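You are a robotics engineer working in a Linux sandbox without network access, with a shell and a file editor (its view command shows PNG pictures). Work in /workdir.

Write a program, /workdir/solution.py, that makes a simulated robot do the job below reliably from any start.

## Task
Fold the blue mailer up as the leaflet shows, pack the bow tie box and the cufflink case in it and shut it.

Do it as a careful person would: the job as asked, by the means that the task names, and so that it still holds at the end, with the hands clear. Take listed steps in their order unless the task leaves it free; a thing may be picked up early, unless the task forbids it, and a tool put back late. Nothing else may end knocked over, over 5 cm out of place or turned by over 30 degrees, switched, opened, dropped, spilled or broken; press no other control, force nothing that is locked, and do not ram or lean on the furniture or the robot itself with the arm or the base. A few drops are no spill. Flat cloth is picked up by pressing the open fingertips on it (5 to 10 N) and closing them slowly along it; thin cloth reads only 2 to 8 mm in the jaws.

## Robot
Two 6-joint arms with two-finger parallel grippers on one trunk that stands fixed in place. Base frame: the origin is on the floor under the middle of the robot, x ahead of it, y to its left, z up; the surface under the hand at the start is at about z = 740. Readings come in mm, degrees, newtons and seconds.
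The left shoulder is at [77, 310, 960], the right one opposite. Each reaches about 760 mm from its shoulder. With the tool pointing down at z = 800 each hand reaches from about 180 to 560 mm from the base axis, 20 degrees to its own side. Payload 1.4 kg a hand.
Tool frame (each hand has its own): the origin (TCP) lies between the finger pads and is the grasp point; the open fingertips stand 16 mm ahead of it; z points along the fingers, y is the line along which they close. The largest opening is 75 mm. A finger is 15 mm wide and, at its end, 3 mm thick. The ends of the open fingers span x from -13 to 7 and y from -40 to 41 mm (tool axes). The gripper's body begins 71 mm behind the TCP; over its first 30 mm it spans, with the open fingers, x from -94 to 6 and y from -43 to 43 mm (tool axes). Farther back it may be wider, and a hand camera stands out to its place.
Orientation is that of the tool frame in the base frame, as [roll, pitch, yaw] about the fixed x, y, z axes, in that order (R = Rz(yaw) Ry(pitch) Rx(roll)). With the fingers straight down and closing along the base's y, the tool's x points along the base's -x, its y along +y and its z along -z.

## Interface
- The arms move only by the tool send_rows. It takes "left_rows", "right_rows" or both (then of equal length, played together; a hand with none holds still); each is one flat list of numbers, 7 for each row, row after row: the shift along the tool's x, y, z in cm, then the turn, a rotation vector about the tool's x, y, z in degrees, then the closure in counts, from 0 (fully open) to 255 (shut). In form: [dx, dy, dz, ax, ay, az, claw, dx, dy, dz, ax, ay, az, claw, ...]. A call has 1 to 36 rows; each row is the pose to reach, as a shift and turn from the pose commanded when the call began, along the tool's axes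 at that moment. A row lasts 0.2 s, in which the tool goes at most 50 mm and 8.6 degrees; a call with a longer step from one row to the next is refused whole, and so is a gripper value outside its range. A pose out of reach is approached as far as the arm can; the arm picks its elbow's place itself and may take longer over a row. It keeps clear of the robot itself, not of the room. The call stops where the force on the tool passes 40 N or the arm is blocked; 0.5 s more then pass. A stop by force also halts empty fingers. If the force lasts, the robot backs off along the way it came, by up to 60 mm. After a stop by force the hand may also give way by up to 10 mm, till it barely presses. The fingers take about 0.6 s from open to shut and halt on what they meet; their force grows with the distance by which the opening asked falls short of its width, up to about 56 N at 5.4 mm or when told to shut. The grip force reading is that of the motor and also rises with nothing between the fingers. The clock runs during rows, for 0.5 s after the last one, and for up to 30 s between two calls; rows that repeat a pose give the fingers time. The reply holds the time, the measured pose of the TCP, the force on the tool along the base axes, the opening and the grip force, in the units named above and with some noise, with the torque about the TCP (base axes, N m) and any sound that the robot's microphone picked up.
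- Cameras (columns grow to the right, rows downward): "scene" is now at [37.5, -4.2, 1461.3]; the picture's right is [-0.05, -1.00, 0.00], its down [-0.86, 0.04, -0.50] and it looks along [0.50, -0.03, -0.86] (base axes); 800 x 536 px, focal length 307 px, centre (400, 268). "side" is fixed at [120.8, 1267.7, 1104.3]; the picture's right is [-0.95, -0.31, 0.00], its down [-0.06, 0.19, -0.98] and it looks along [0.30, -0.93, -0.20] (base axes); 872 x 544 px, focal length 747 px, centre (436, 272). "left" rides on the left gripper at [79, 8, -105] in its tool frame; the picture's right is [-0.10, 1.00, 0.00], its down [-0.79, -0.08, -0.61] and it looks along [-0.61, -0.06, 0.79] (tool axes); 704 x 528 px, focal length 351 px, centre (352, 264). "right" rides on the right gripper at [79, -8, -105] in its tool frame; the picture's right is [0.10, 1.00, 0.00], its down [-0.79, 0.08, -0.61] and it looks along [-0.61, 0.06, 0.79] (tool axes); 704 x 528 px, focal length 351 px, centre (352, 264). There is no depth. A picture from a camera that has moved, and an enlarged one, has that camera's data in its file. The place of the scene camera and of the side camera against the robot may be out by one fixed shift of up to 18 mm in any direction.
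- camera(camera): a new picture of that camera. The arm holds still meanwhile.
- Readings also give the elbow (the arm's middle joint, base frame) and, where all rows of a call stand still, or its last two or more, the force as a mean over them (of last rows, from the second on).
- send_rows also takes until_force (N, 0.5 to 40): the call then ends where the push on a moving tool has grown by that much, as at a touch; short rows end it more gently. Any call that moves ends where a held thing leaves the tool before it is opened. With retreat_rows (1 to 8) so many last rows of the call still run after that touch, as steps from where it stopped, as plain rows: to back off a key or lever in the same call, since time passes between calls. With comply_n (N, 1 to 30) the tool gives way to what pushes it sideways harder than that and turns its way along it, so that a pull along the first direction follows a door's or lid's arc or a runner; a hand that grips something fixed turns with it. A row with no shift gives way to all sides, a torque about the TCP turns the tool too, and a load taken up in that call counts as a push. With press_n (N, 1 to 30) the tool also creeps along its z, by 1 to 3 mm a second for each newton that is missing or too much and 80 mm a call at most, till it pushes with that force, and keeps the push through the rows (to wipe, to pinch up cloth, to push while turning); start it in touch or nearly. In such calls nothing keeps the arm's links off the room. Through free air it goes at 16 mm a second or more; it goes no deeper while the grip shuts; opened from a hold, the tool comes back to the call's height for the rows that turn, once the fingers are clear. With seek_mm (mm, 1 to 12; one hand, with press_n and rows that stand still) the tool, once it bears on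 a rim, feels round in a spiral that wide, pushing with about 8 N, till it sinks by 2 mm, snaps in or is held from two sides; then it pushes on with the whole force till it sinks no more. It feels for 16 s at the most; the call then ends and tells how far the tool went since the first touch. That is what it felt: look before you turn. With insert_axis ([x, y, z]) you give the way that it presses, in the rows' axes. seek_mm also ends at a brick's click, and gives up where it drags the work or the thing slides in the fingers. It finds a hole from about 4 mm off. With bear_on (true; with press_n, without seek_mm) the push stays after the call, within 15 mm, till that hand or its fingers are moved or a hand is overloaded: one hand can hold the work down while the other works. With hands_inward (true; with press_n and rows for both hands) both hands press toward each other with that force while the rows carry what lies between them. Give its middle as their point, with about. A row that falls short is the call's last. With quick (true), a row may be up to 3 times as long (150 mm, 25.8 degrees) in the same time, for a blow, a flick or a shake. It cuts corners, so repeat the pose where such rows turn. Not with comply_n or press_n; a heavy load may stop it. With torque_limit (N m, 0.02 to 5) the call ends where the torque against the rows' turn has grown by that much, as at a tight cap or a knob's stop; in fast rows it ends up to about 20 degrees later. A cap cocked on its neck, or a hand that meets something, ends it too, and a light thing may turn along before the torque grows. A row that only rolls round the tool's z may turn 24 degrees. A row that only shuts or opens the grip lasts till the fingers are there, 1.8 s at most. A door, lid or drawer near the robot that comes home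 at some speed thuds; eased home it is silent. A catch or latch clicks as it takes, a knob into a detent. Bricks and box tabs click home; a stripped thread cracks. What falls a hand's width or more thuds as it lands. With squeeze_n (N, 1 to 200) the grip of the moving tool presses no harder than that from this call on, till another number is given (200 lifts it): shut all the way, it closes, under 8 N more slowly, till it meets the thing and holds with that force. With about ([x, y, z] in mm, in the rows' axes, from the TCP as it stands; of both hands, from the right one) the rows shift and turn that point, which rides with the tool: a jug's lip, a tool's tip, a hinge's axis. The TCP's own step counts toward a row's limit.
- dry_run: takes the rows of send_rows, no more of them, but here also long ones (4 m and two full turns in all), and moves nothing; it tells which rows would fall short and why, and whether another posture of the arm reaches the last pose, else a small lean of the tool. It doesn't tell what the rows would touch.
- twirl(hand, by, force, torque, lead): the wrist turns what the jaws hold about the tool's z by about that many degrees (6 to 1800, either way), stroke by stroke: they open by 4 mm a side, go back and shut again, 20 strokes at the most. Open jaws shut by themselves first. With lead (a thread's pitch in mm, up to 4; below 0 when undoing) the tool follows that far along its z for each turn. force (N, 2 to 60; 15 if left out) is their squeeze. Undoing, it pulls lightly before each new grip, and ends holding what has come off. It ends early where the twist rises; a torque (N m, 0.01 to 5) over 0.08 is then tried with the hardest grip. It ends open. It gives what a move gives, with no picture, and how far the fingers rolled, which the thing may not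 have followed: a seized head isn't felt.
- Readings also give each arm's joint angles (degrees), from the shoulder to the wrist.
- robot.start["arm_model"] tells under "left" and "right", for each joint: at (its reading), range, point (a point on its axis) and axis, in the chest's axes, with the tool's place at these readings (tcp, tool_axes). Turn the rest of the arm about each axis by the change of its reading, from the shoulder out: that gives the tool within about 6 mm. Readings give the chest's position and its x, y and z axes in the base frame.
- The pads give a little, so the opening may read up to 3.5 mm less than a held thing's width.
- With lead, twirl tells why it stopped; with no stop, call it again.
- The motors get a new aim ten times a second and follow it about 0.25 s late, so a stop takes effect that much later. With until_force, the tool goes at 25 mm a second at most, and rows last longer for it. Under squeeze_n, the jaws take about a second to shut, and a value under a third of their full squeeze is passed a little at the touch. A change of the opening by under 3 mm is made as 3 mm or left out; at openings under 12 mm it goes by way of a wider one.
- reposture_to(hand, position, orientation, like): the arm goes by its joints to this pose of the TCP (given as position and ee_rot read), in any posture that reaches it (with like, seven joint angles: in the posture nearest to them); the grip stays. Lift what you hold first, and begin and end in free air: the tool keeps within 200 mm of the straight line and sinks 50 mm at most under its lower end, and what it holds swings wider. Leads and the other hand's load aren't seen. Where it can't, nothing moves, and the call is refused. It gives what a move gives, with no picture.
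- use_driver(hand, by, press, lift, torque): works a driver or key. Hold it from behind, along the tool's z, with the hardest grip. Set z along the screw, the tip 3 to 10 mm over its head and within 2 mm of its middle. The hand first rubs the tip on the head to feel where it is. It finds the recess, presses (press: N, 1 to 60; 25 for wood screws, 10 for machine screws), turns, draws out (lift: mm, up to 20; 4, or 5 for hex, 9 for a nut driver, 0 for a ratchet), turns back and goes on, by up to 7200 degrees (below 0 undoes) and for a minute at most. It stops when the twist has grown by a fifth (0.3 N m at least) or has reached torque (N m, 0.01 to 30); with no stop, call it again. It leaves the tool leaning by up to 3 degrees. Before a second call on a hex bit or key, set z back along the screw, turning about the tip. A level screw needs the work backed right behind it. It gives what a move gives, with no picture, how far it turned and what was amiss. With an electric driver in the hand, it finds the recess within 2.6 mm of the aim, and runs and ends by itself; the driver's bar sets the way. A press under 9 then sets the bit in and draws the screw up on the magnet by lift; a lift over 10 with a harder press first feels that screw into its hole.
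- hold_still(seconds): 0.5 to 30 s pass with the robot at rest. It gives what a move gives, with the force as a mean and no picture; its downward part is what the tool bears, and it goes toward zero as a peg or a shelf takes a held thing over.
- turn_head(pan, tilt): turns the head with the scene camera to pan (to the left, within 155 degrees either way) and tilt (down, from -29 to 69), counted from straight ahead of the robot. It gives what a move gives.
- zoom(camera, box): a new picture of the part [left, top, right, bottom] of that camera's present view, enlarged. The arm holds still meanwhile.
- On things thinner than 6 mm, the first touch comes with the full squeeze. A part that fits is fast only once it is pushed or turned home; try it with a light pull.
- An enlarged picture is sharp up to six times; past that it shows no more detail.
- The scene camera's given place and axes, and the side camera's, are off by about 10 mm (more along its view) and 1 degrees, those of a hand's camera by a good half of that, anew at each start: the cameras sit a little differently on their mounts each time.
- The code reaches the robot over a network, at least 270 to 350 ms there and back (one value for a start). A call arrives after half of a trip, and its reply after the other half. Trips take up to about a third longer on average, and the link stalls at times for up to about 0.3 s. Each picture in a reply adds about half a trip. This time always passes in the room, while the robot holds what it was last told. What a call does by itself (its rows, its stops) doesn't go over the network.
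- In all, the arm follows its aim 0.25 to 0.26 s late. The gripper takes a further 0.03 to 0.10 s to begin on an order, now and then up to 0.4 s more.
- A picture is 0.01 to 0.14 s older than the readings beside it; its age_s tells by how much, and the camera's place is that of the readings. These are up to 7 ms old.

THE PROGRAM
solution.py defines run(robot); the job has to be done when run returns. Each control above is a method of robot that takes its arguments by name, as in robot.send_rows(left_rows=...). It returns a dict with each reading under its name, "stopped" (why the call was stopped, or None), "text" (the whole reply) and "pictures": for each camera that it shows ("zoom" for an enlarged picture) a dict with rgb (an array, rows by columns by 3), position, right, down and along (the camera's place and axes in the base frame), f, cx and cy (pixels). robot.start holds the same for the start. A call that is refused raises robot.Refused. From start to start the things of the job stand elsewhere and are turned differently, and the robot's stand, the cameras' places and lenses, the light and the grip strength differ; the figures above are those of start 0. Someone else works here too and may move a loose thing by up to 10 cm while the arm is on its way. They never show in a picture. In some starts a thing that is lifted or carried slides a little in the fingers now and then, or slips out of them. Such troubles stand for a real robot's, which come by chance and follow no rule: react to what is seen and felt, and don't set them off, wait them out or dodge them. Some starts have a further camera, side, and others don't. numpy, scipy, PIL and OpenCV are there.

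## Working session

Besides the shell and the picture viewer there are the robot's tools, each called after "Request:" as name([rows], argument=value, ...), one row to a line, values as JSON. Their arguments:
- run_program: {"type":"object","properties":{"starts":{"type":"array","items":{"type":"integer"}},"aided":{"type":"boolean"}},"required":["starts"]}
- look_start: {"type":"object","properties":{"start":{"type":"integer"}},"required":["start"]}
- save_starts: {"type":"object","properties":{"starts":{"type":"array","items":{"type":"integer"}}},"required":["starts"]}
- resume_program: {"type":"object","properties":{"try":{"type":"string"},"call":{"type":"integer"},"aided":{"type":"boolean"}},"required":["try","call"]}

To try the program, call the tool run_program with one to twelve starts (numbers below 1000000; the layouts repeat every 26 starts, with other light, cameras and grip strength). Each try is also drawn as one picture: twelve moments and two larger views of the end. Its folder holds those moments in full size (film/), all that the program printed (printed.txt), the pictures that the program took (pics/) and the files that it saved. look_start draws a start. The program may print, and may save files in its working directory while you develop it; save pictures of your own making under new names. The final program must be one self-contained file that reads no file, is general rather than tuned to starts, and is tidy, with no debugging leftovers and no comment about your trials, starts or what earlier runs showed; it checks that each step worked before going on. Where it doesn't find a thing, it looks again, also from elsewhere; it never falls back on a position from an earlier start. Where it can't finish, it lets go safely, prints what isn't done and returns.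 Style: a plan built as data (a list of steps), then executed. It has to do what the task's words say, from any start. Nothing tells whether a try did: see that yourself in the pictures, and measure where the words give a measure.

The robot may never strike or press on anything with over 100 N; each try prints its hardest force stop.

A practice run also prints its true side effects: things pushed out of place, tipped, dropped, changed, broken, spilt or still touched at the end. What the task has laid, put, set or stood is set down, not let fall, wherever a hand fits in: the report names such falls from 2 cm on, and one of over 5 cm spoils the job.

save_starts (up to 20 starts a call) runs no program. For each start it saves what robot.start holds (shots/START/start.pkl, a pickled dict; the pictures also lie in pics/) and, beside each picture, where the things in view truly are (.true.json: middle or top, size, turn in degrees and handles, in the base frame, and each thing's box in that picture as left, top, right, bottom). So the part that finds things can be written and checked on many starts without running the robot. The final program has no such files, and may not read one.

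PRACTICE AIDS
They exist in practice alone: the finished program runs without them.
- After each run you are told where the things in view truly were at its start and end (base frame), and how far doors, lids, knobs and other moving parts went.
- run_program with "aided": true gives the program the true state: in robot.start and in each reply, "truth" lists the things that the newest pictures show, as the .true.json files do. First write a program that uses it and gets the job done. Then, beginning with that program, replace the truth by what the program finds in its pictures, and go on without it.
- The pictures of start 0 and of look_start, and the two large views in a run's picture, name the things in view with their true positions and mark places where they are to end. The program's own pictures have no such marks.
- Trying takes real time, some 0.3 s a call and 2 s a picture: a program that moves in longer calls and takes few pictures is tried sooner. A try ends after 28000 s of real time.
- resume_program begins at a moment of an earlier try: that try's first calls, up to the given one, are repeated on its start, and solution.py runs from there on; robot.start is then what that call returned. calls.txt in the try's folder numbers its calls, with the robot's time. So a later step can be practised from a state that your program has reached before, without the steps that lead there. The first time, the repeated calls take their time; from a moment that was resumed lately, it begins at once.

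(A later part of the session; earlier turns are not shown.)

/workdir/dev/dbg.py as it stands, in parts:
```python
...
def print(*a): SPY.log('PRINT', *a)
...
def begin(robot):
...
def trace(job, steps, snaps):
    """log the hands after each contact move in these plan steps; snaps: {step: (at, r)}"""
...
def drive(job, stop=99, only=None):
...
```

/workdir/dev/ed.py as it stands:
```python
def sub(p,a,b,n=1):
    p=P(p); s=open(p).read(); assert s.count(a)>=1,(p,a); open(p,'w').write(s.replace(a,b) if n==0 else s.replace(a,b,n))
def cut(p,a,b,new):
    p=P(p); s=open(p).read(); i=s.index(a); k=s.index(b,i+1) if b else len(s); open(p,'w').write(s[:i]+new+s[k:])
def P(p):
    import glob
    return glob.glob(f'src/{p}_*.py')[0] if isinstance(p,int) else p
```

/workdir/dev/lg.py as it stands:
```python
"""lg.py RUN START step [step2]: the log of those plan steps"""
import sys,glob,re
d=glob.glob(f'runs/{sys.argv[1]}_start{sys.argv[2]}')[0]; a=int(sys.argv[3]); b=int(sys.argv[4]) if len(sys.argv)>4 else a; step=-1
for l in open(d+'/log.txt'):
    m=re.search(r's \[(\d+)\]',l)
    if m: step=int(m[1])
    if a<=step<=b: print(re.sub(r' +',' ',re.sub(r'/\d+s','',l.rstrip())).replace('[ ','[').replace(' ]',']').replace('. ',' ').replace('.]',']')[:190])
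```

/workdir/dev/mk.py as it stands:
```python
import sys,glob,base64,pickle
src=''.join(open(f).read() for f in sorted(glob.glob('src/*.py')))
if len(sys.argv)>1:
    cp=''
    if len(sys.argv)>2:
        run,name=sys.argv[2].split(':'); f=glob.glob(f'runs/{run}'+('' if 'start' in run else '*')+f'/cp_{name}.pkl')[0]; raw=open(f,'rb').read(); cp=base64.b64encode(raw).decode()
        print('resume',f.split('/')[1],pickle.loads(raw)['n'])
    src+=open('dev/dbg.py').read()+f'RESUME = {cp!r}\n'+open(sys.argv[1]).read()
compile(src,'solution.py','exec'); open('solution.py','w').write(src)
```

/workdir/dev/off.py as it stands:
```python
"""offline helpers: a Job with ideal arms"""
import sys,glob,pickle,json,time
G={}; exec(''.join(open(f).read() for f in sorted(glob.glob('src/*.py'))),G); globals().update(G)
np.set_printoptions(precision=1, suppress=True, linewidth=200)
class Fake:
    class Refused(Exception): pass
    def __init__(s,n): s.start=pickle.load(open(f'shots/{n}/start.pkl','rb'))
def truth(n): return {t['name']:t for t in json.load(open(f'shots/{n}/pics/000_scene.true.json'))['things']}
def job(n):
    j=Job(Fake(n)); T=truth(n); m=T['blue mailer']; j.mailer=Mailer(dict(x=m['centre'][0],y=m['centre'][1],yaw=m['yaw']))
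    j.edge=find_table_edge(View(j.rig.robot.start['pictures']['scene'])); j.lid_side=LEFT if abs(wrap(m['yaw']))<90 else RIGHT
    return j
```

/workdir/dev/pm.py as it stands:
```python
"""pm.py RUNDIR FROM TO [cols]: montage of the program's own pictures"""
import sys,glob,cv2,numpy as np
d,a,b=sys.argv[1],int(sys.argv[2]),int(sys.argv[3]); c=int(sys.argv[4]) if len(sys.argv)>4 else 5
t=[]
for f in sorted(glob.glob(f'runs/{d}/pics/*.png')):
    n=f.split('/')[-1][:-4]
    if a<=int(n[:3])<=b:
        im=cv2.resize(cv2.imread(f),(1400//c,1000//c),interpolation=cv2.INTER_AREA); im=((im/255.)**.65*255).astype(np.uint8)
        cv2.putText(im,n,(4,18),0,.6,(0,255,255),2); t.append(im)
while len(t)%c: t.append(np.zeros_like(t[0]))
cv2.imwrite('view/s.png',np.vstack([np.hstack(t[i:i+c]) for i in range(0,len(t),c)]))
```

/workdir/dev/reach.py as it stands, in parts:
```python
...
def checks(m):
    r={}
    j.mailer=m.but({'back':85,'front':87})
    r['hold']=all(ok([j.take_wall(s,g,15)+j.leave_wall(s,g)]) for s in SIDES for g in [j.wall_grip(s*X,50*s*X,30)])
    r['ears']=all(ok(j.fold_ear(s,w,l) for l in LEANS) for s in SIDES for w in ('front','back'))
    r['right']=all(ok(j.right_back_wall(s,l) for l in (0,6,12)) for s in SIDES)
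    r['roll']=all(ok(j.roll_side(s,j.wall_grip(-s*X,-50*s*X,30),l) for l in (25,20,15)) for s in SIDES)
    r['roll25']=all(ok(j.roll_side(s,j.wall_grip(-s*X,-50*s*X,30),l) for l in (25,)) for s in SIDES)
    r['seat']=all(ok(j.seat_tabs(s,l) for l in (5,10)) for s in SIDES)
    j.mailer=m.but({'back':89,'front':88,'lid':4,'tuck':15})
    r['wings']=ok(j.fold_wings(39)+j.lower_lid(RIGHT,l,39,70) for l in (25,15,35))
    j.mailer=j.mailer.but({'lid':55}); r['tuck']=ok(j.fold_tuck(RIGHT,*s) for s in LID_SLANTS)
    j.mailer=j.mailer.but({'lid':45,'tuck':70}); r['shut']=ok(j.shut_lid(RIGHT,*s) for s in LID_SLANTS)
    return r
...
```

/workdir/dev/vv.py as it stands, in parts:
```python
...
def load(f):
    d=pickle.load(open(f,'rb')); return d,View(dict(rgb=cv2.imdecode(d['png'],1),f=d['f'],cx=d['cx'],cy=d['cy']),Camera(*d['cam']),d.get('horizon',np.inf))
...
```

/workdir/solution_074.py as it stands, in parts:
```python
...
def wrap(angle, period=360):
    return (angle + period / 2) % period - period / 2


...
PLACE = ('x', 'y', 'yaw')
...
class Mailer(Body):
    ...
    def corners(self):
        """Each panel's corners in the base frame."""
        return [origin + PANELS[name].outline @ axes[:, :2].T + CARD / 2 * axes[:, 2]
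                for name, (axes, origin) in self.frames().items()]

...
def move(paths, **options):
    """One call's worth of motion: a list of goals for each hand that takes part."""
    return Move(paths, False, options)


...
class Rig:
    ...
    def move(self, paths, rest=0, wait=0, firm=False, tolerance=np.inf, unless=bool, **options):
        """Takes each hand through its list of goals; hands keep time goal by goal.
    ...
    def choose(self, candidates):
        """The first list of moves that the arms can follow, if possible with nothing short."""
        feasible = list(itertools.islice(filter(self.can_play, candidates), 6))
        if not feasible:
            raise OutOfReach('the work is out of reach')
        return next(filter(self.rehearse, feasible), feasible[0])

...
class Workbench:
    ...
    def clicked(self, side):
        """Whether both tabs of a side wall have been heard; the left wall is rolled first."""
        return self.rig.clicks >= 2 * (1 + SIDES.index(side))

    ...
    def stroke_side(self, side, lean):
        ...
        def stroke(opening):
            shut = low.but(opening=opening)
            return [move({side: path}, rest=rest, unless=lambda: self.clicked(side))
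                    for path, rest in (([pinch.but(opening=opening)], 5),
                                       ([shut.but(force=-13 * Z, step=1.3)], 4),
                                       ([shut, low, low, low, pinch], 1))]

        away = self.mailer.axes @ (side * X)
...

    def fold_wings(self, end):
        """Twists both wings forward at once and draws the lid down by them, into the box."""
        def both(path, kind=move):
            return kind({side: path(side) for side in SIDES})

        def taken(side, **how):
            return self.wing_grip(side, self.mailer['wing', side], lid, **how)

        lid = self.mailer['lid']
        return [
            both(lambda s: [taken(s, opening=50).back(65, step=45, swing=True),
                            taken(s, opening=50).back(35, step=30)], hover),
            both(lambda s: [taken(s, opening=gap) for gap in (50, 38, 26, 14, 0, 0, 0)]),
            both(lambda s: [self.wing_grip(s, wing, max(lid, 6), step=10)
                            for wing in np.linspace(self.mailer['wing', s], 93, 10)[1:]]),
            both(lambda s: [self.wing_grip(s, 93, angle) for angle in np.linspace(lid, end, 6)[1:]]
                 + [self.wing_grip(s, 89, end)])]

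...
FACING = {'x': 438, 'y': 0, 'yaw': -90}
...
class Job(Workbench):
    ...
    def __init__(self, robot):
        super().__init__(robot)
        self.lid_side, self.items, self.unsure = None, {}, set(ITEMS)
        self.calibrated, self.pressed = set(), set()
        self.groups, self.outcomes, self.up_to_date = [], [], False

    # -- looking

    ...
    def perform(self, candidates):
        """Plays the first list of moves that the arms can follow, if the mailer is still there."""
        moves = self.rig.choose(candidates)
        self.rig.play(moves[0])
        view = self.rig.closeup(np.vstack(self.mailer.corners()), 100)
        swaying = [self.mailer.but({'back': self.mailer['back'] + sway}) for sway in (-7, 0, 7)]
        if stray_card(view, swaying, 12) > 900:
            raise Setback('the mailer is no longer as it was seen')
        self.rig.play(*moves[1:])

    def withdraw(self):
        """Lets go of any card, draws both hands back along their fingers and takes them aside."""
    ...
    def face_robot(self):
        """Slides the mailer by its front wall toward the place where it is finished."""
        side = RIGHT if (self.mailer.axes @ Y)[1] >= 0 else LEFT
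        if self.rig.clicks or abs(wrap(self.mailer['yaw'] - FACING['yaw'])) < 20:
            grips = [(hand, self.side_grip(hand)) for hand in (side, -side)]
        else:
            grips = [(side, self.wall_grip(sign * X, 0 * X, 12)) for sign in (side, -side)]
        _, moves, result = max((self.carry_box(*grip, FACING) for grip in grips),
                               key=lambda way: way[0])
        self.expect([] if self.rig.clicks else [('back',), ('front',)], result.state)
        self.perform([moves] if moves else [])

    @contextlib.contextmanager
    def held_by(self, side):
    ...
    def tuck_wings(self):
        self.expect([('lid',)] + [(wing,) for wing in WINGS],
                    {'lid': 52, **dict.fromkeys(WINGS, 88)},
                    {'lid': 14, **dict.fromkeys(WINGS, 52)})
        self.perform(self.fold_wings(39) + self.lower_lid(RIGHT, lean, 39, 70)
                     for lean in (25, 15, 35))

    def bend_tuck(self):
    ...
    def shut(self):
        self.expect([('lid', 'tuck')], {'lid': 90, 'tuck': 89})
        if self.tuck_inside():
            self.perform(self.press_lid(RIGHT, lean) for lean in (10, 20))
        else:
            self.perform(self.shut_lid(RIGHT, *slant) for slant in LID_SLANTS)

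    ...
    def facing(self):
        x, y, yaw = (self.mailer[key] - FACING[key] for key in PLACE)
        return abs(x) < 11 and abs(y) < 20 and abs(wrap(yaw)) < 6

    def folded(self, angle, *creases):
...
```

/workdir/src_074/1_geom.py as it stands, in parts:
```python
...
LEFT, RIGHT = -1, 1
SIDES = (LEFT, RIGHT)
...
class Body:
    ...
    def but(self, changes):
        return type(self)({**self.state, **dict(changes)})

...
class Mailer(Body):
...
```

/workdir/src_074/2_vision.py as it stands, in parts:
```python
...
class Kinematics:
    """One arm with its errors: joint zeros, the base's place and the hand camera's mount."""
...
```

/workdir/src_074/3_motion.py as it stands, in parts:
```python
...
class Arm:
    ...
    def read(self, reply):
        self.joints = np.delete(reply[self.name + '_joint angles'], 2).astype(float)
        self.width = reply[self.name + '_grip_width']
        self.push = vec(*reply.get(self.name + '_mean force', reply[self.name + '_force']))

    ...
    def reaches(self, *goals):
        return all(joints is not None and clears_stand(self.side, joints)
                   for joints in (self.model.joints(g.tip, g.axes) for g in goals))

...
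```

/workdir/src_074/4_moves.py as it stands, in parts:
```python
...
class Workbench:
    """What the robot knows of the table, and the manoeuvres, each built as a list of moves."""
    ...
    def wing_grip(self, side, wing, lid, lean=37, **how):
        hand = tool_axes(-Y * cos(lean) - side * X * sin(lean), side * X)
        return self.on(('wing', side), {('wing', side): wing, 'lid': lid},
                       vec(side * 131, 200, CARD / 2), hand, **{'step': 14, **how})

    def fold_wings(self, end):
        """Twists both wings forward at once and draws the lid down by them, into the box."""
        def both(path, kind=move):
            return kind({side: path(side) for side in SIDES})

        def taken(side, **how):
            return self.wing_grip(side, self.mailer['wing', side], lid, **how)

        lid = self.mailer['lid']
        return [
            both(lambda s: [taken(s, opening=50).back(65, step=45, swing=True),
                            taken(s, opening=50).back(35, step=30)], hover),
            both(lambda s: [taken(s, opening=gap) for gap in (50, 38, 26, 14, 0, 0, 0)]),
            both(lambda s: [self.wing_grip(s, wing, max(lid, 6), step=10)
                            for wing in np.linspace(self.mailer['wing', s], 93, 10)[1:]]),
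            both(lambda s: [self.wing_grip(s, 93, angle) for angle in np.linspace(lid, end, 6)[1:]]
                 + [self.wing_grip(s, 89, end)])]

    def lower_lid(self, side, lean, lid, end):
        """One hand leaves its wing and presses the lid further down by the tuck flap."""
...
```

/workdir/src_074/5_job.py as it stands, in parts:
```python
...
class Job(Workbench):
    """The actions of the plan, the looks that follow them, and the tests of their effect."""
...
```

```bash
cd /workdir && cat > /tmp/w.py <<'E'
exec(open('dev/off.py').read())
from multiprocessing import Pool
j=job(0)
def one(k):
    rng=np.random.default_rng(k)
    for s in SIDES: j.arms[s].model=Kinematics(s,rng.normal(size=18)*Kinematics.SPREAD*np.r_[np.ones(6)*.8,.3,.3,.5,np.ones(9)])
    x,y,yaw,lid,back=rng.uniform(420,465),rng.uniform(-20,20),rng.uniform(-6,6),rng.uniform(-8,6),rng.uniform(86,92)
    j.mailer=Mailer(dict(x=x,y=y,yaw=-90+yaw)).but({'back':back,'front':88,'lid':lid,'tuck':16})
    out=[]
    for l in (25,15,35):
        ms=j.fold_wings(39)+j.lower_lid(RIGHT,l,39,70)
        bad=[(i,s,n) for i,m in enumerate(ms) for s,p in m.paths.items() for n,g in enumerate(p) if not j.arms[s].reaches(g)]
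        out.append(bad)
        if not bad: break
    return (x,y,yaw,lid,back),min(out,key=len)
with Pool(4) as p: R=p.map(one,range(500))
print(sum(not b for _,b in R),len(R))
for a,b in sorted((r for r in R if r[1])): print(np.array(a),b[:4])
E
nproc; time python3 /tmp/w.py | head -60
```

```text
2
204 500
[420.1  16.2  -5.1  -4.1  87.4] [(0, -1, 0), (0, -1, 1)]
[420.2  13.2  -4.1  -4.3  91.3] [(4, 1, 2), (4, 1, 3)]
[420.2  -7.6  -5.    2.8  91. ] [(4, 1, 3)]
[420.7  -9.8   2.   -4.4  86.2] [(0, -1, 0), (0, 1, 0), (0, 1, 1)]
[420.8  -0.8   5.   -7.5  91.1] [(0, 1, 0)]
[420.8 -12.2   0.6  -7.   86.2] [(0, -1, 0), (0, 1, 0), (0, 1, 1)]
[421.1  11.    5.7  -7.7  86. ] [(0, -1, 0), (0, 1, 0), (0, 1, 1), (1, 1, 0)]
[421.5  14.5  -3.5  -3.3  89.2] [(0, -1, 0)]
[421.5 -14.5   2.7  -7.9  88.5] [(0, -1, 0), (0, 1, 0), (0, 1, 1)]
[421.5   6.7   4.6  -6.   91.5] [(0, 1, 0), (7, -1, 3)]
[421.7  -0.3   5.8  -2.8  91.4] [(7, -1, 2), (7, -1, 3)]
[422.1  -5.3   5.1   6.   90.8] [(7, -1, 2), (7, -1, 3)]
[422.3   6.6  -5.8  -5.3  91. ] [(0, -1, 0), (4, 1, 2), (4, 1, 3)]
[422.4  -9.    0.7  -0.3  86.4] [(0, 1, 0)]
[422.8  13.1  -4.1  -6.8  88.5] [(0, -1, 0), (0, -1, 1), (1, -1, 0), (1, -1, 1)]
[422.9   2.8   4.6  -2.6  88. ] [(0, 1, 0)]
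[423.5  -8.8  -1.9  -7.6  87.2] [(0, -1, 0), (0, -1, 1), (0, 1, 0), (0, 1, 1)]
[423.6   5.8  -2.8  -6.3  89.2] [(0, -1, 0)]
[423.6   5.7  -5.8  -1.   88.5] [(0, -1, 0), (4, 1, 3)]
[423.7  -2.2  -4.5  -4.3  86.2] [(0, -1, 0), (0, -1, 1), (1, -1, 0), (1, -1, 1)]
[423.9  -9.   -5.   -1.8  86.7] [(0, -1, 0), (0, -1, 1)]
[424.  -13.3   5.5  -4.2  90.5] [(0, 1, 0), (7, -1, 3)]
[424.   -1.4  -2.5  -0.2  86. ] [(0, -1, 0)]
[424.1   1.8   5.8  -4.8  88. ] [(0, 1, 0), (0, 1, 1)]
[424.6  10.7  -4.5  -7.3  88.4] [(0, -1, 0), (0, -1, 1)]
[425.   13.8  -4.   -6.4  89.5] [(0, -1, 0), (0, -1, 1)]
[425.1 -13.9   5.8  -5.5  91. ] [(0, 1, 0), (0, 1, 1)]
[425.3 -19.   -3.9  -6.6  86.9] [(0, -1, 0), (0, -1, 1), (0, 1, 0), (1, -1, 0)]
[425.6  -5.3   4.3  -6.9  88.3] [(0, 1, 0), (0, 1, 1), (1, 1, 0), (1, 1, 1)]
[425.7  18.5  -4.4  -4.8  88.3] [(0, -1, 0), (0, -1, 1)]
[425.9 -10.5  -5.   -4.5  89.2] [(0, -1, 0), (0, -1, 1)]
[426.2  18.5  -1.6   1.1  91.9] [(7, -1, 3)]
[426.5 -17.2  -5.1  -0.3  89.7] [(4, 1, 3)]
[426.9   4.5  -3.7  -4.8  90.5] [(0, -1, 0)]
[427.1 -15.4  -0.3  -4.8  89.4] [(0, 1, 0)]
[427.2  -9.2  -3.3  -6.6  90.7] [(0, -1, 0)]
[427.3  10.5  -0.   -6.5  89.2] [(0, -1, 0), (0, 1, 0)]
[428.    2.1   3.1   5.9  91.7] [(7, -1, 3)]
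[428.8   2.9  -5.5   0.3  87.3] [(0, -1, 0)]
[428.8  -1.1  -2.5  -2.4  86.2] [(0, -1, 0)]
[429.1 -13.2   1.7  -4.1  86.1] [(0, -1, 0), (0, 1, 0), (0, 1, 1)]
[429.5 -17.8  -0.5  -4.2  87.9] [(0, -1, 0), (0, 1, 0)]
[430.4 -11.5   1.8  -1.2  86.9] [(0, 1, 0)]
[430.8   0.9  -5.9   0.2  88.3] [(0, -1, 0)]
[430.8   1.6  -5.2  -6.6  87. ] [(0, -1, 0), (0, -1, 1), (1, -1, 0), (1, -1, 1)]
[430.9  13.    1.6  -6.3  89.2] [(0, -1, 0), (0, 1, 0)]
[430.9  -1.6  -2.3  -5.1  89.2] [(0, -1, 0)]
[431.2  13.6   6.   -3.5  86.4] [(0, 1, 0), (0, 1, 1), (1, 1, 0), (1, 1, 1)]
[431.3  -1.8  -5.9  -4.1  86.2] [(0, -1, 0), (0, -1, 1), (1, -1, 0), (1, -1, 1)]
[431.4  -8.6  -3.   -5.4  87.1] [(0, -1, 0), (0, -1, 1), (0, 1, 0)]
[431.5   0.3  -2.   -3.6  86.4] [(0, -1, 0), (0, -1, 1), (0, 1, 0)]
[431.7  15.   -6.   -7.5  90.9] [(0, -1, 0), (0, -1, 1), (4, 1, 3)]
[431.8  14.5  -0.9  -6.2  86.3] [(0, -1, 0), (0, -1, 1), (0, 1, 0), (0, 1, 1)]
[431.9  13.   -3.4  -6.9  87.2] [(0, -1, 0), (0, -1, 1), (0, 1, 0), (1, -1, 0)]
[431.9   1.3   3.8  -5.9  87. ] [(0, -1, 0), (0, 1, 0), (0, 1, 1), (1, 1, 0)]
[432.  -18.2  -5.1  -6.3  88.4] [(0, -1, 0), (0, -1, 1), (1, -1, 0), (1, -1, 1)]
[432.2  11.    1.2  -7.1  90.4] [(0, -1, 0), (0, 1, 0)]
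[432.3 -11.1   3.8  -0.3  87.3] [(0, 1, 0)]
[432.4  10.2  -2.5  -2.7  87.4] [(0, -1, 0), (0, -1, 1)]Traceback (most recent call last):
  File "/tmp/w.py", line 18, in <module>
    for a,b in sorted((r for r in R if r[1])): print(np.array(a),b[:4])
                                               ~~~~~^^^^^^^^^^^^^^^^^^^
BrokenPipeError: [Errno 32] Broken pipe

real	0m13.529s
user	0m25.784s
sys	0m0.133s
```

```bash
cd /workdir && grep -n "def joints" -B3 -A 16 src/1_geom.py; grep -n "^JOINT\|^LOW\|^HIGH\|^def inverse" -A3 src/1_geom.py | head -50; grep -h "see " runs/072_start*/log.txt | grep -o "B=[0-9]*" | tail -30 | tr '\n' ' '; for r in runs/06[1-7]_start*; do [ -f $r/log.txt ] && awk '/\[19\]/{print last} /see 0/{last=$0}' $r/log.txt | cut -c1-150 | sed 's/  */ /g'; done | tail -24
```

```text
87:JOINT_MIN = vec(-148, -88, 2, -88, 2, -113)
88:JOINT_MAX = vec(173, 118, 175, 85, 178, 113)
89-LINKS = [vec(20, 0, 0), vec(0, 0, 264), vec(-60, 0, 245), vec(0, 0, 74), vec(0, 0, 0),
90-         vec(44, 0, 182.3)]
91-TCP_TO_TIP = vec(0, 0, 16)
--
109:def inverse(side, tip, axes):
110-    """The joint angles for a fingertip pose, or None if the arm cannot take it."""
111-    wrist = tip - axes @ LINKS[5] - shoulder(side)
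112-    swing = np.degrees(np.arctan2(wrist[1], wrist[0]))
B=0 B= B= B=89 B=82 B=75 B=74 B=74 B=72 B=88 B=87 B=88 B=87 B=87 B=89 B=0 B=0 B=0 B=0 B=0 B= B= B=91 B=82 B=77 B=77 B=77 B=74 B=90 B=90 241/568s see 0.80 [431.7 0.9 -90.2] err [-10.3 0.9 -0.2] t0 B=89/? 
265/616s see 0.76 [427.4 -0.6 -89.5] err [ 7.4 -2.6 -0.5] t0 B=88/? 
269/623s see 0.91 [421. -2.6 -91.2] err [ 2. -5.6 -0.2] t0 B=90/? 
263/600s see 0.88 [425.1 -3.4 268.8] err [ 1.1 -3.4 -0.2] t0 B=89/? 
299/679s see 0.78 [435.4 -8.7 -89.8] err [16.4 -6.7 -0.8] t0 B=90/? lt!82/88
298/684s see 0.90 [416.2 9.3 -89.3] err [-5.8 -8.7 -1.3] t0 B=89/? 
269/628s see 0.91 [434.4 2.4 -89.4] err [-8.6 -4.6 -1.4] t0 B=90/? 
273/627s see 0.88 [429.5 3.9 -90. ] err [ 0.5 -0.1 -0. ] t0 B=88/? 
262/621s see 0.92 [431.3 -2.6 -89.6] err [-2.7 -6.6 -0.6] t0 B=88/? 
273/616s see 0.93 [426. -2.8 -90.1] err [-3. -2.8 -0.1] t0 B=90/? 
261/616s see 0.91 [425.4 -1.3 -90.1] err [12.4 0.7 -0.1] t0 B=89/? 
265/608s see 0.92 [428.1 -1.6 -89.8] err [-4.9 -0.6 0.2] t0 B=89/? 
239/578s see 0.92 [432. -3.5 -90.8] err [-9. -3.5 0.2] t0 B=89/? 
283/673s see 0.91 [425.1 -2.3 -89.7] err [ 5.1 -6.3 -0.7] t0 B=88/? 
273/632s see 0.91 [430.6 -2.3 -90.2] err [-5.4 -1.3 -0.2] t0 B=89/? 
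286/671s see 0.93 [433.5 -2.8 -90.3] err [ 6.5 11.2 1.7] t0 B=88/? 
275/650s see 0.90 [432.5 -1.3 -89.7] err [-2.5 0.7 0.3] t0 B=89/? 
286/650s see 0.92 [417. 1.6 268.9] err [-13. 1.6 -0.1] t0 B=90/? 
282/633s see 0.92 [430.7 -0.4 -89.7] err [-6.3 5.6 1.3] t0 B=89/? 
323/738s see 0.82 [430.9 0.8 -88.7] err [0.9 6.8 1.3] t0 B=85/? 
277/670s see 0.89 [428.7 -0.8 -89.7] err [ 4.7 -4.8 -0.7] t0 B=90/? rt!82/95
272/625s see 0.91 [418.5 1.8 268.8] err [-13.5 1.8 -0.2] t0 B=90/? 
```

```bash
cd /workdir && cat > /tmp/w.py <<'E'
exec(open('dev/off.py').read())
from multiprocessing import Pool
from collections import Counter
j=job(0)
def one(k):
    rng=np.random.default_rng(k)
    for s in SIDES: j.arms[s].model=Kinematics(s,rng.normal(size=18)*Kinematics.SPREAD*np.r_[np.ones(6)*.8,.3,.3,.5,np.ones(9)])
    x,y,yaw,back=rng.uniform(427,449),rng.uniform(-20,20),rng.uniform(-6,6),rng.uniform(85,92)
    res=[]
    for lid in (0,max(0,90-back),93-back,96-back,99-back):
        j.mailer=Mailer(dict(x=x,y=y,yaw=-90+yaw)).but({'back':back,'front':88,'lid':lid,'tuck':16})
        out=[]
        for l in (25,15,35):
            ms=j.fold_wings(39)+j.lower_lid(RIGHT,l,39,70)
            bad=[(i,n) for i,m in enumerate(ms) for s,p in m.paths.items() for n,g in enumerate(p) if not j.arms[s].reaches(g)]
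            out.append(bad)
            if not bad: break
        res.append(min(out,key=len))
    return (x,y,yaw,back),res
with Pool(2) as p: R=p.map(one,range(400))
for k in range(5): print(k,sum(not b[k] for _,b in R),Counter(c for _,b in R for c in set(b[k])).most_common(6))
print('any',sum(any(not c for c in b) for _,b in R))
for a,b in sorted(r for r in R if all(r[1]))[:20]: print(np.array(a),b[3][:4])
E
python3 /tmp/w.py
```

```text
0 203 [((0, 0), 192), ((0, 1), 70), ((1, 2), 3), ((1, 5), 3), ((1, 1), 3), ((1, 4), 3)]
1 345 [((0, 0), 50), ((7, 3), 3), ((4, 3), 2), ((4, 2), 1)]
2 395 [((7, 3), 3), ((4, 3), 2), ((4, 2), 1)]
3 395 [((7, 3), 3), ((4, 3), 2), ((4, 2), 1)]
4 395 [((7, 3), 3), ((4, 3), 2), ((4, 2), 1)]
any 395
[428.   -5.3   5.1  92. ] [(7, 3)]
[428.2   9.5   3.7  91.7] [(7, 3)]
[429.   11.6  -3.9  91.1] [(4, 2), (4, 3)]
[430.3   5.    3.8  91. ] [(7, 3)]
[433.2 -15.8   1.7  91.6] [(4, 3)]
```

```bash
cd /workdir && ls runs/074_start128/pics | grep png | sed -n 20,40p | tr '\n' ' '; awk '{printf "%s:%s:%s ", $1,$2,substr($4,1,4)}' runs/074_start128/calls.txt | cut -d' ' -f36-75; python3 dev/pm.py 074_start128 44 76 5
```

```text
040_zoom.png 041_zoom.png 042_zoom.png 043_zoom.png 046_right.png 060_zoom.png 061_zoom.png 062_zoom.png 065_right.png 078_zoom.png 079_zoom.png 080_zoom.png 084_zoom.png 090_zoom.png 094_zoom.png 106_zoom.png 109_zoom.png 116_zoom.png 119_zoom.png 125_zoom.png 129_zoom.png 36:56.8:send 37:57.1:came 38:58.9:send 39:60.5:send 40:62.9:send 41:65.1:send 42:67.5:send 43:68.8:send 44:69.8:repo 45:73.4:send 46:74.4:repo 47:75.4:send 48:75.7:zoom 49:76.5:zoom 50:77.1:zoom 51:81.9:send 52:82.3:came 53:84.1:send 54:85.7:send 55:87.8:send 56:91.6:send 57:92.8:send 58:94.6:send 59:96.0:send 60:97.6:send 61:101.0:send 62:101.4:zoom 63:102.2:zoom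 64:102.7:zoom 65:103.5:dry_ 66:107.2:send 67:107.5:zoom 68:112.5:send 69:113.7:send 70:115.4:send 71:118.4:send 72:118.7:zoom 73:119.8:dry_ 74:122.9:send 75:123.2:zoom
```

View /workdir/view/s.png

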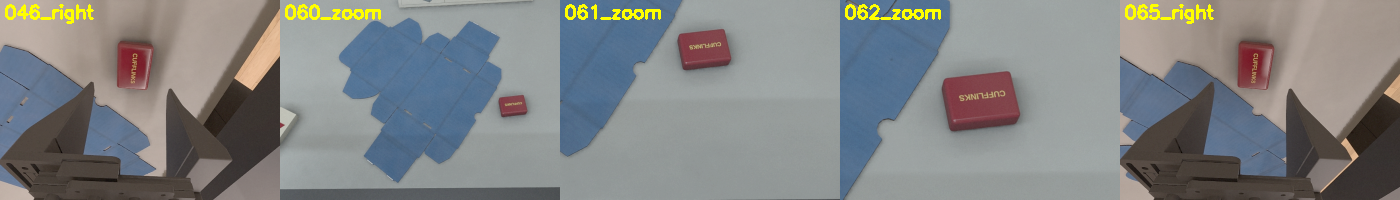

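```bash
cd /workdir && python3 - <<'E'
import cv2,json,numpy as np
d='runs/074_start128/pics/'
t=[]
for n in ('042_zoom','043_zoom','061_zoom','062_zoom'):
    im=cv2.imread(d+n+'.png'); J=json.load(open(d+n+'.json'))
    r=im.astype(int); m=(r[...,2]>1.7*r[...,1])&(r[...,2]>1.4*r[...,0]); ys,xs=np.nonzero(m)
    k={a:np.array(J[a]) for a in J if isinstance(J[a],list)}
    if n=='042_zoom': print({a:J[a] for a in J})
    try:
        ray=k['along']+k['right']*(xs.mean()-J['cx'])/J['f']+k['down']*(ys.mean()-J['cy'])/J['f']
        print(n,(k['position']+ray*(755-k['position'][2])/ray[2]).round())
    except Exception as e: print(e)
    t.append(cv2.resize(im,(350,235)))
cv2.imwrite('view/s.png',np.hstack(t))
E
```

```text
{'position': [33.7, 0.1, 1458.0], 'right': [0.0005, -1.0, 0.0], 'down': [-0.8834, -0.0005, -0.4687], 'along': [0.4687, 0.0003, -0.8834], 'f': 892.5, 'cx': -42.9, 'cy': 269.2, 'age_s': 0.11}
042_zoom [ 284. -149.  755.]
043_zoom [ 283. -149.  755.]
061_zoom [ 349. -158.  755.]
062_zoom [ 349. -158.  755.]
```

```bash
cd /workdir && cat > /tmp/e.py <<'E'
exec(open('dev/ed.py').read())
sub(4, '''            shut = low.but(opening=opening)
            return [move({side: path}, rest=rest, unless=lambda: self.clicked(side))
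                    for path, rest in (([pinch.but(opening=opening)], 5),
                                       ([shut.but(force=-13 * Z, step=1.3)], 4),
                                       ([shut, low, low, low, pinch], 1))]
''', '''            shut, eased = pinch.but(opening=opening), low.but(opening=opening)
            pressed = eased.but(force=-13 * Z, step=1.3)
            return [move({side: path}, unless=lambda: self.clicked(side))
                    for path in ([shut] * 6, [pressed] * 5 + [eased] * 2, [low] * 3 + [pinch] * 2)]
''')
sub(4, '''    def fold_wings(self, end):''', '''    def fold_wings(self, lid, end):''')
sub(4, '''        lid = self.mailer['lid']
        return [
            both(lambda s: [taken''', '''        return [
            both(lambda s: [taken''')
sub(5, '''        self.perform(self.fold_wings(39) + self.lower_lid(RIGHT, lean, 39, 70)
                     for lean in (25, 15, 35))
''', '''        seen, upright = self.mailer['lid'], 90 - self.mailer['back']
        self.perform(self.fold_wings(lid, 39) + self.lower_lid(RIGHT, lean, 39, 70)
                     for lid in (seen, max(seen, upright + 3)) for lean in (25, 15, 35))
''')
sub(5, '''        """Plays the first list of moves that the arms can follow, if the mailer is still there."""
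        moves = self.rig.choose(candidates)
''', '''        """Plays the first list of moves that the arms can follow, if the mailer is still there.

        If there is none, the mailer is held to a closer tolerance until it has been placed anew.
        """
        try:
            moves = self.rig.choose(candidates)
        except OutOfReach:
            self.leeway = 0.4
            raise
''')
sub(5, '''        self.groups, self.outcomes, self.up_to_date = [], [], False
''', '''        self.groups, self.outcomes, self.up_to_date = [], [], False
        self.leeway = 1.0
''')
sub(5, '''        self.perform([moves] if moves else [])
''', '''        self.perform([moves] if moves else [])
        self.leeway = 1.0
''')
sub(5, '''        x, y, yaw = (self.mailer[key] - FACING[key] for key in PLACE)
        return abs(x) < 11 and abs(y) < 20 and abs(wrap(yaw)) < 6
''', '''        x, y, yaw = (self.mailer[key] - FACING[key] for key in PLACE)
        return max(abs(x) / 11, abs(y) / 20, abs(wrap(yaw)) / 6) < self.leeway
''')
E
python3 /tmp/e.py && awk 'length>100' src/*.py; sed -i 's/j.fold_wings(39)/j.fold_wings(4,39)/; s/j.wall_grip(-s\*X,-50\*s\*X,30)/j.side_grip(-s)/g' dev/reach.py && python3 dev/reach.py 428 448 && python3 dev/mk.py && diff <(cat src_074/*.py) <(cat src/*.py)
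```

```text
428 {'hold': 14, 'ears': 13, 'right': 14, 'roll': 14, 'roll25': 14, 'seat': 14, 'wings': 14, 'tuck': 14, 'shut': 14}
448 {'hold': 14, 'ears': 14, 'right': 14, 'roll': 14, 'roll25': 14, 'seat': 14, 'wings': 14, 'tuck': 14, 'shut': 14}
1327,1331c1327,1330
<             shut = low.but(opening=opening)
<             return [move({side: path}, rest=rest, unless=lambda: self.clicked(side))
<                     for path, rest in (([pinch.but(opening=opening)], 5),
<                                        ([shut.but(force=-13 * Z, step=1.3)], 4),
<                                        ([shut, low, low, low, pinch], 1))]
---
>             shut, eased = pinch.but(opening=opening), low.but(opening=opening)
>             pressed = eased.but(force=-13 * Z, step=1.3)
>             return [move({side: path}, unless=lambda: self.clicked(side))
>                     for path in ([shut] * 6, [pressed] * 5 + [eased] * 2, [low] * 3 + [pinch] * 2)]
1362c1361
<     def fold_wings(self, end):
---
>     def fold_wings(self, lid, end):
1370d1368
<         lid = self.mailer['lid']
1567a1566
>         self.leeway = 1.0
1665,1666c1664,1672
<         """Plays the first list of moves that the arms can follow, if the mailer is still there."""
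<         moves = self.rig.choose(candidates)
---
>         """Plays the first list of moves that the arms can follow, if the mailer is still there.
> 
>         If there is none, the mailer is held to a closer tolerance until it has been placed anew.
>         """
>         try:
>             moves = self.rig.choose(candidates)
>         except OutOfReach:
>             self.leeway = 0.4
>             raise
1874a1881
>         self.leeway = 1.0
1919,1920c1926,1928
<         self.perform(self.fold_wings(39) + self.lower_lid(RIGHT, lean, 39, 70)
<                      for lean in (25, 15, 35))
---
>         seen, upright = self.mailer['lid'], 90 - self.mailer['back']
>         self.perform(self.fold_wings(lid, 39) + self.lower_lid(RIGHT, lean, 39, 70)
>                      for lid in (seen, max(seen, upright + 3)) for lean in (25, 15, 35))
1955c1963
<         return abs(x) < 11 and abs(y) < 20 and abs(wrap(yaw)) < 6
---
>         return max(abs(x) / 11, abs(y) / 20, abs(wrap(yaw)) / 6) < self.leeway
```

```bash
cd /workdir && cat > dev/x.py <<'E'
def run(robot):
    j=begin(robot); f=Workbench.fold_wings
    Job.fold_wings=lambda s,lid,end: f(s,max(lid,95-s.mailer['back']),end)
    j.leeway=0.1
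    trace(j,(19,),{}); drive(j)
E
python3 dev/mk.py dev/x.py 072_start108:17
```

```text
resume 072_start108 223
```

Request:
resume_program(try="072_start108", call=223, aided=true)

```text
start 108: the program ran to its end; ended at 819 s after 99 calls; force stops 0; side effects: none; picture: runs/075_start108/film.png
truly, at the start (base frame, mm): blue mailer middle [447.0, 2.0, 741.0], turned 38.0 degrees; bow tie box middle [533.0, 450.0, 749.0], turned 56.0 degrees; blue mailer inside top [444.0, 5.0, 743.0], turned 38.0 degrees; cufflink case middle [506.0, -296.0, 751.0], turned 116.0 degrees; blue mailer lid middle [335.0, 148.0, 741.0], turned to -0.0 degrees (shut 90.0, open 0.0); blue mailer right lid wing middle [423.0, 216.0, 741.0], turned to 0.0 degrees (shut 90.0, open 0.0); blue mailer back wall middle [390.0, 76.0, 741.0], turned to -0.0 degrees (shut 90.0, open 0.0); blue mailer tuck flap middle [282.0, 217.0, 741.0], turned to -0.0 degrees (shut 90.0, open 0.0); blue mailer right back ear middle [487.0, 148.0, 741.0], turned to 0.0 degrees (shut 90.0, open 0.0); blue mailer left lid wing middle [246.0, 80.0, 741.0], turned to -0.0 degrees (shut 90.0, open 0.0); blue mailer left back ear middle [295.0, 1.0, 741.0], turned to 0.0 degrees (shut 90.0, open 0.0); blue mailer right outer wall middle [551.0, 83.0, 741.0], turned to -0.0 degrees (shut 90.0, open 0.0); blue mailer right wall top middle [580.0, 105.0, 741.0], turned to 0.0 degrees (shut 90.0, open 0.0); blue mailer left outer wall middle [342.0, -78.0, 741.0], turned to -0.0 degrees (shut 90.0, open 0.0); blue mailer right inner wall middle [609.0, 127.0, 741.0], turned to 0.0 degrees (shut 90.0, open 0.0); blue mailer left wall top middle [313.0, -101.0, 741.0], turned to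 -0.0 degrees (shut 90.0, open 0.0)
truly, at the end (base frame, mm): blue mailer middle [437.0, 1.0, 741.0], turned -88.0 degrees; bow tie box middle [463.0, 7.0, 752.0], turned 91.0 degrees; blue mailer inside top [441.0, 1.0, 743.0], turned -88.0 degrees; cufflink case middle [411.0, -10.0, 754.0], turned 91.0 degrees; blue mailer right front ear middle [407.0, -95.0, 774.0], turned to 89.5 degrees (shut 90.0, open 0.0); blue mailer right wall top middle [440.0, -94.0, 809.0], turned to 84.2 degrees (shut 90.0, open 0.0); blue mailer left front ear middle [401.0, 95.0, 774.0], turned to 89.5 degrees (shut 90.0, open 0.0); blue mailer left wall top middle [434.0, 96.0, 809.0], turned to 83.1 degrees (shut 90.0, open 0.0); blue mailer right outer wall middle [441.0, -97.0, 775.0], turned to 89.6 degrees (shut 90.0, open 0.0)
truly, parts that move: blue mailer lid turns from 90 (shut) to 0 (open) degrees: -0 at the start, -18.5 to 91.2 on the way, 91.2 at the end; blue mailer right lid wing turns from 90 (shut) to 0 (open) degrees: 0 at the start, 0 to 91.8 on the way, 89.1 at the end; blue mailer back wall turns from 90 (shut) to 0 (open) degrees: -0 at the start, -0 to 156.6 on the way, 91.1 at the end; blue mailer tuck flap turns from 90 (shut) to 0 (open) degrees: -0 at the start, -0 to 125.6 on the way, 88.5 at the end; blue mailer right back ear turns from 90 (shut) to 0 (open) degrees: 0 at the start, -63.5 to 147.8 on the way, 89.5 at the end; blue mailer left lid wing turns from 90 (shut) to 0 (open) degrees: -0 at the start, -0 to 92.4 on the way, 89.1 at the end; blue mailer left back ear turns from 90 (shut) to 0 (open) degrees: 0 at the start, -63.5 to 156.2 on the way, 89.5 at the end; blue mailer right outer wall turns from 90 (shut) to 0 (open) degrees: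 -0 at the start, -0 to 90.4 on the way, 89.6 at the end
```

```bash
cd /workdir && python3 dev/lg.py 075 108 17 21 | cut -c1-170
```

```text
223 [17] pack the bow tie box
225 item bow 1.00 [379.2 468.4 120.1] err [5.2 -6.6 0.1] z749 t0
233 see 0.81 [439.3 0.9 -89.8] err [5.3 -4.1 0.2] t0 B=87/?
235 item bow 1.00 [379.2 468.4 120.1] err [5.2 -6.6 0.1] z749 t0
237 item bow 0.89 [375.4 474.8 119.6] err [1.4 -0.2 -0.4] z749 t0
249 see 0.84 [440.6 0.4 -90] err [2.6 -3.6 -0] t0 B=86/?
251 item bow 1.00 [469.5 5.1 89.3] err [4.5 -3.9 0.3] z752 t0 uv [-4.7 28.9]
251 [18] pack the cufflink case
253 item cuf 1.00 [384.4 -468.2 89.4] err [2.4 -6.2 -0.6] z751 t0
255 item cuf 1.00 [383.9 -467.8 89.7] err [1.9 -5.8 -0.3] z751 t0
266 see 0.83 [442.9 0.3 -90] err [4.9 -3.7 0] t0 B=86/?
268 item cuf 1.00 [423.7 -9.3 89.7] err [3.7 -3.3 -0.3] z754 t0 uv [9.7 -19.3]
268 [19] fold the wings into the box
272  r[128.2 56.1 141.3] F[1 0 1] w2.2 l[-130.3 55.3 141] F[-0 1 1] w2.2 L=4 T=16 M[444 5 742] y-90 t0 bow=26 cuf=-24
273  r[84.7 14 138.1] F[5 -4 0] w2.2 l[-84.6 12 136.9] F[-6 -5 0] w2.2 rw=92 lw=92 L=4 T=16 M[444 5 742] y-90 t0 bow=27 cuf=-23
274  r[89.3 -13.4 106.6] F[-2 0 5] w2.2 l[-90 -15.8 105] F[2 1 0] w2.2 rw=89 lw=89 M[447 5 742] y-90 t1 bow=26 cuf=-24
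275  r[176.6 -45.2 137.1] F[-3 3 -3] w18.0 lw=89 L=33 T=16 rw=87 M[447 4 742] y-90 t1 bow=26 cuf=-24
277  r[-1.9 -15.2 183.6] F[-4 6 2] w0.0 T=16 lw=89 L=33 rw=87 M[447 4 742] y-90 t1 bow=26 cuf=-24
278  l[-176.4 -45.8 137.3] F[3 2 -2] w18.0 T=16 L=32 lw=87 rw=87 M[442 3 741] y-92 t0 bow=26 cuf=-25
280  r[-2.4 -58.2 117.7] F[-2 4 2] w0.0 T=16 L=67 rw=89 lw=89 M[442 3 743] y-92 t1 bow=26 cuf=-25
281  r[-0.9 5.6 230.9] F[3 -7 -3] w0.0 T=16 lw=88 L=53 rw=88 M[441 3 741] y-92 t0 bow=26 cuf=-25
283 see 0.80 [445.6 -1 -91.8] err [4.6 -4 0.2] t0 L=60/? lw=92/88 rw=86/88
285 see 0.73 [438.6 4.7 -89.8] err [-2.4 1.7 2.2] t0 L=59/53 T=11/16
286 [20] fold the tuck flap
300 see 0.70 [445.3 0.6 -89.7] err [2.3 -3.4 0.3] t0 L=43/? T=73/?
302 see 0.71 [440.9 5.9 -88.3] err [-2.1 1.9 1.7] t0 L=44/37 T=67/72
303 [21] shut the lid
319 see 0.71 [439.7 -2.8 -88.3] err [2.7 -3.8 -0.3] t0 L=56/? T=62/?
321 see 0.72 [438.5 3 -88.9] err [1.5 2 -0.9] t0 L=94/91 T=22/88
322 DONE
```

```bash
cd /workdir && cat > /tmp/e.py <<'E'
exec(open('dev/ed.py').read())
sub(4, '''    def fold_wings(self, lid, end):''', '''    def fold_wings(self, end):''')
cut(4, '''        def taken(side, **how):''', '''            both(lambda s: [self.wing_grip(s, wing, max(lid, 6), step=10)''', '''        def taken(side, angle, opening):
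            return self.wing_grip(side, self.mailer['wing', side], angle, opening=opening)

        lid = self.mailer['lid']
        ahead = max(lid, 93 - self.mailer['back'])  # the wrists cannot lean back from farther up
        return [
            both(lambda s: [taken(s, ahead, 50).back(65, step=45, swing=True),
                            taken(s, (ahead + lid) / 2, 50).back(35, step=30)], hover),
            both(lambda s: [taken(s, lid, gap) for gap in (50, 38, 26, 14, 0, 0, 0)]),
''')
sub(5, '''        seen, upright = self.mailer['lid'], 90 - self.mailer['back']
        self.perform(self.fold_wings(lid, 39) + self.lower_lid(RIGHT, lean, 39, 70)
                     for lid in (seen, max(seen, upright + 3)) for lean in (25, 15, 35))
''', '''        self.perform(self.fold_wings(39) + self.lower_lid(RIGHT, lean, 39, 70)
                     for lean in (25, 15, 35))
''')
E
python3 /tmp/e.py && awk 'length>100' src/*.py; sed -i 's/j.fold_wings(4,39)/j.fold_wings(39)/' dev/reach.py; grep -n "def fold_wings" -A 20 src/4_moves.py; sed -i 's/for lid in (0,max(0,90-back),93-back,96-back,99-back):/for lid in (0,):/; s/for k in range(5)/for k in range(1)/; s/b\[3\]\[:4\]/b[0][:4]/' /tmp/w.py; python3 /tmp/w.py
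```

```text
356:    def fold_wings(self, end):
357-        """Twists both wings forward at once and draws the lid down by them, into the box."""
358-        def both(path, kind=move):
359-            return kind({side: path(side) for side in SIDES})
360-
361-        def taken(side, angle, opening):
362-            return self.wing_grip(side, self.mailer['wing', side], angle, opening=opening)
363-
364-        lid = self.mailer['lid']
365-        ahead = max(lid, 93 - self.mailer['back'])  # the wrists cannot lean back from farther up
366-        return [
367-            both(lambda s: [taken(s, ahead, 50).back(65, step=45, swing=True),
368-                            taken(s, (ahead + lid) / 2, 50).back(35, step=30)], hover),
369-            both(lambda s: [taken(s, lid, gap) for gap in (50, 38, 26, 14, 0, 0, 0)]),
370-            both(lambda s: [self.wing_grip(s, wing, max(lid, 6), step=10)
371-                            for wing in np.linspace(self.mailer['wing', s], 93, 10)[1:]]),
372-            both(lambda s: [self.wing_grip(s, 93, angle) for angle in np.linspace(lid, end, 6)[1:]]
373-                 + [self.wing_grip(s, 89, end)])]
374-
375-    def lower_lid(self, side, lean, lid, end):
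376-        """One hand leaves its wing and presses the lid further down by the tuck flap."""
0 392 [((1, 2), 3), ((1, 5), 3), ((1, 1), 3), ((1, 4), 3), ((1, 0), 3), ((1, 6), 3)]
any 392
[428.   -5.3   5.1  92. ] [(7, 3)]
[428.2   9.5   3.7  91.7] [(7, 3)]
[429.   11.6  -3.9  91.1] [(4, 2), (4, 3)]
[430.3   5.    3.8  91. ] [(7, 3)]
[433.2 -15.8   1.7  91.6] [(4, 3)]
[442.8 -14.3   5.8  85.2] [(1, 0), (1, 1), (1, 2), (1, 3)]
[444.8 -18.2   5.5  85.1] [(1, 0), (1, 1), (1, 2), (1, 3)]
[447.    3.4   5.6  86.1] [(1, 0), (1, 1), (1, 2), (1, 3)]
```

```bash
cd /workdir && python3 dev/mk.py && grep -c "Spy" solution.py; cp solution.py solution_076.py; rm -rf src_076; cp -r src src_076
```

```text
0
```

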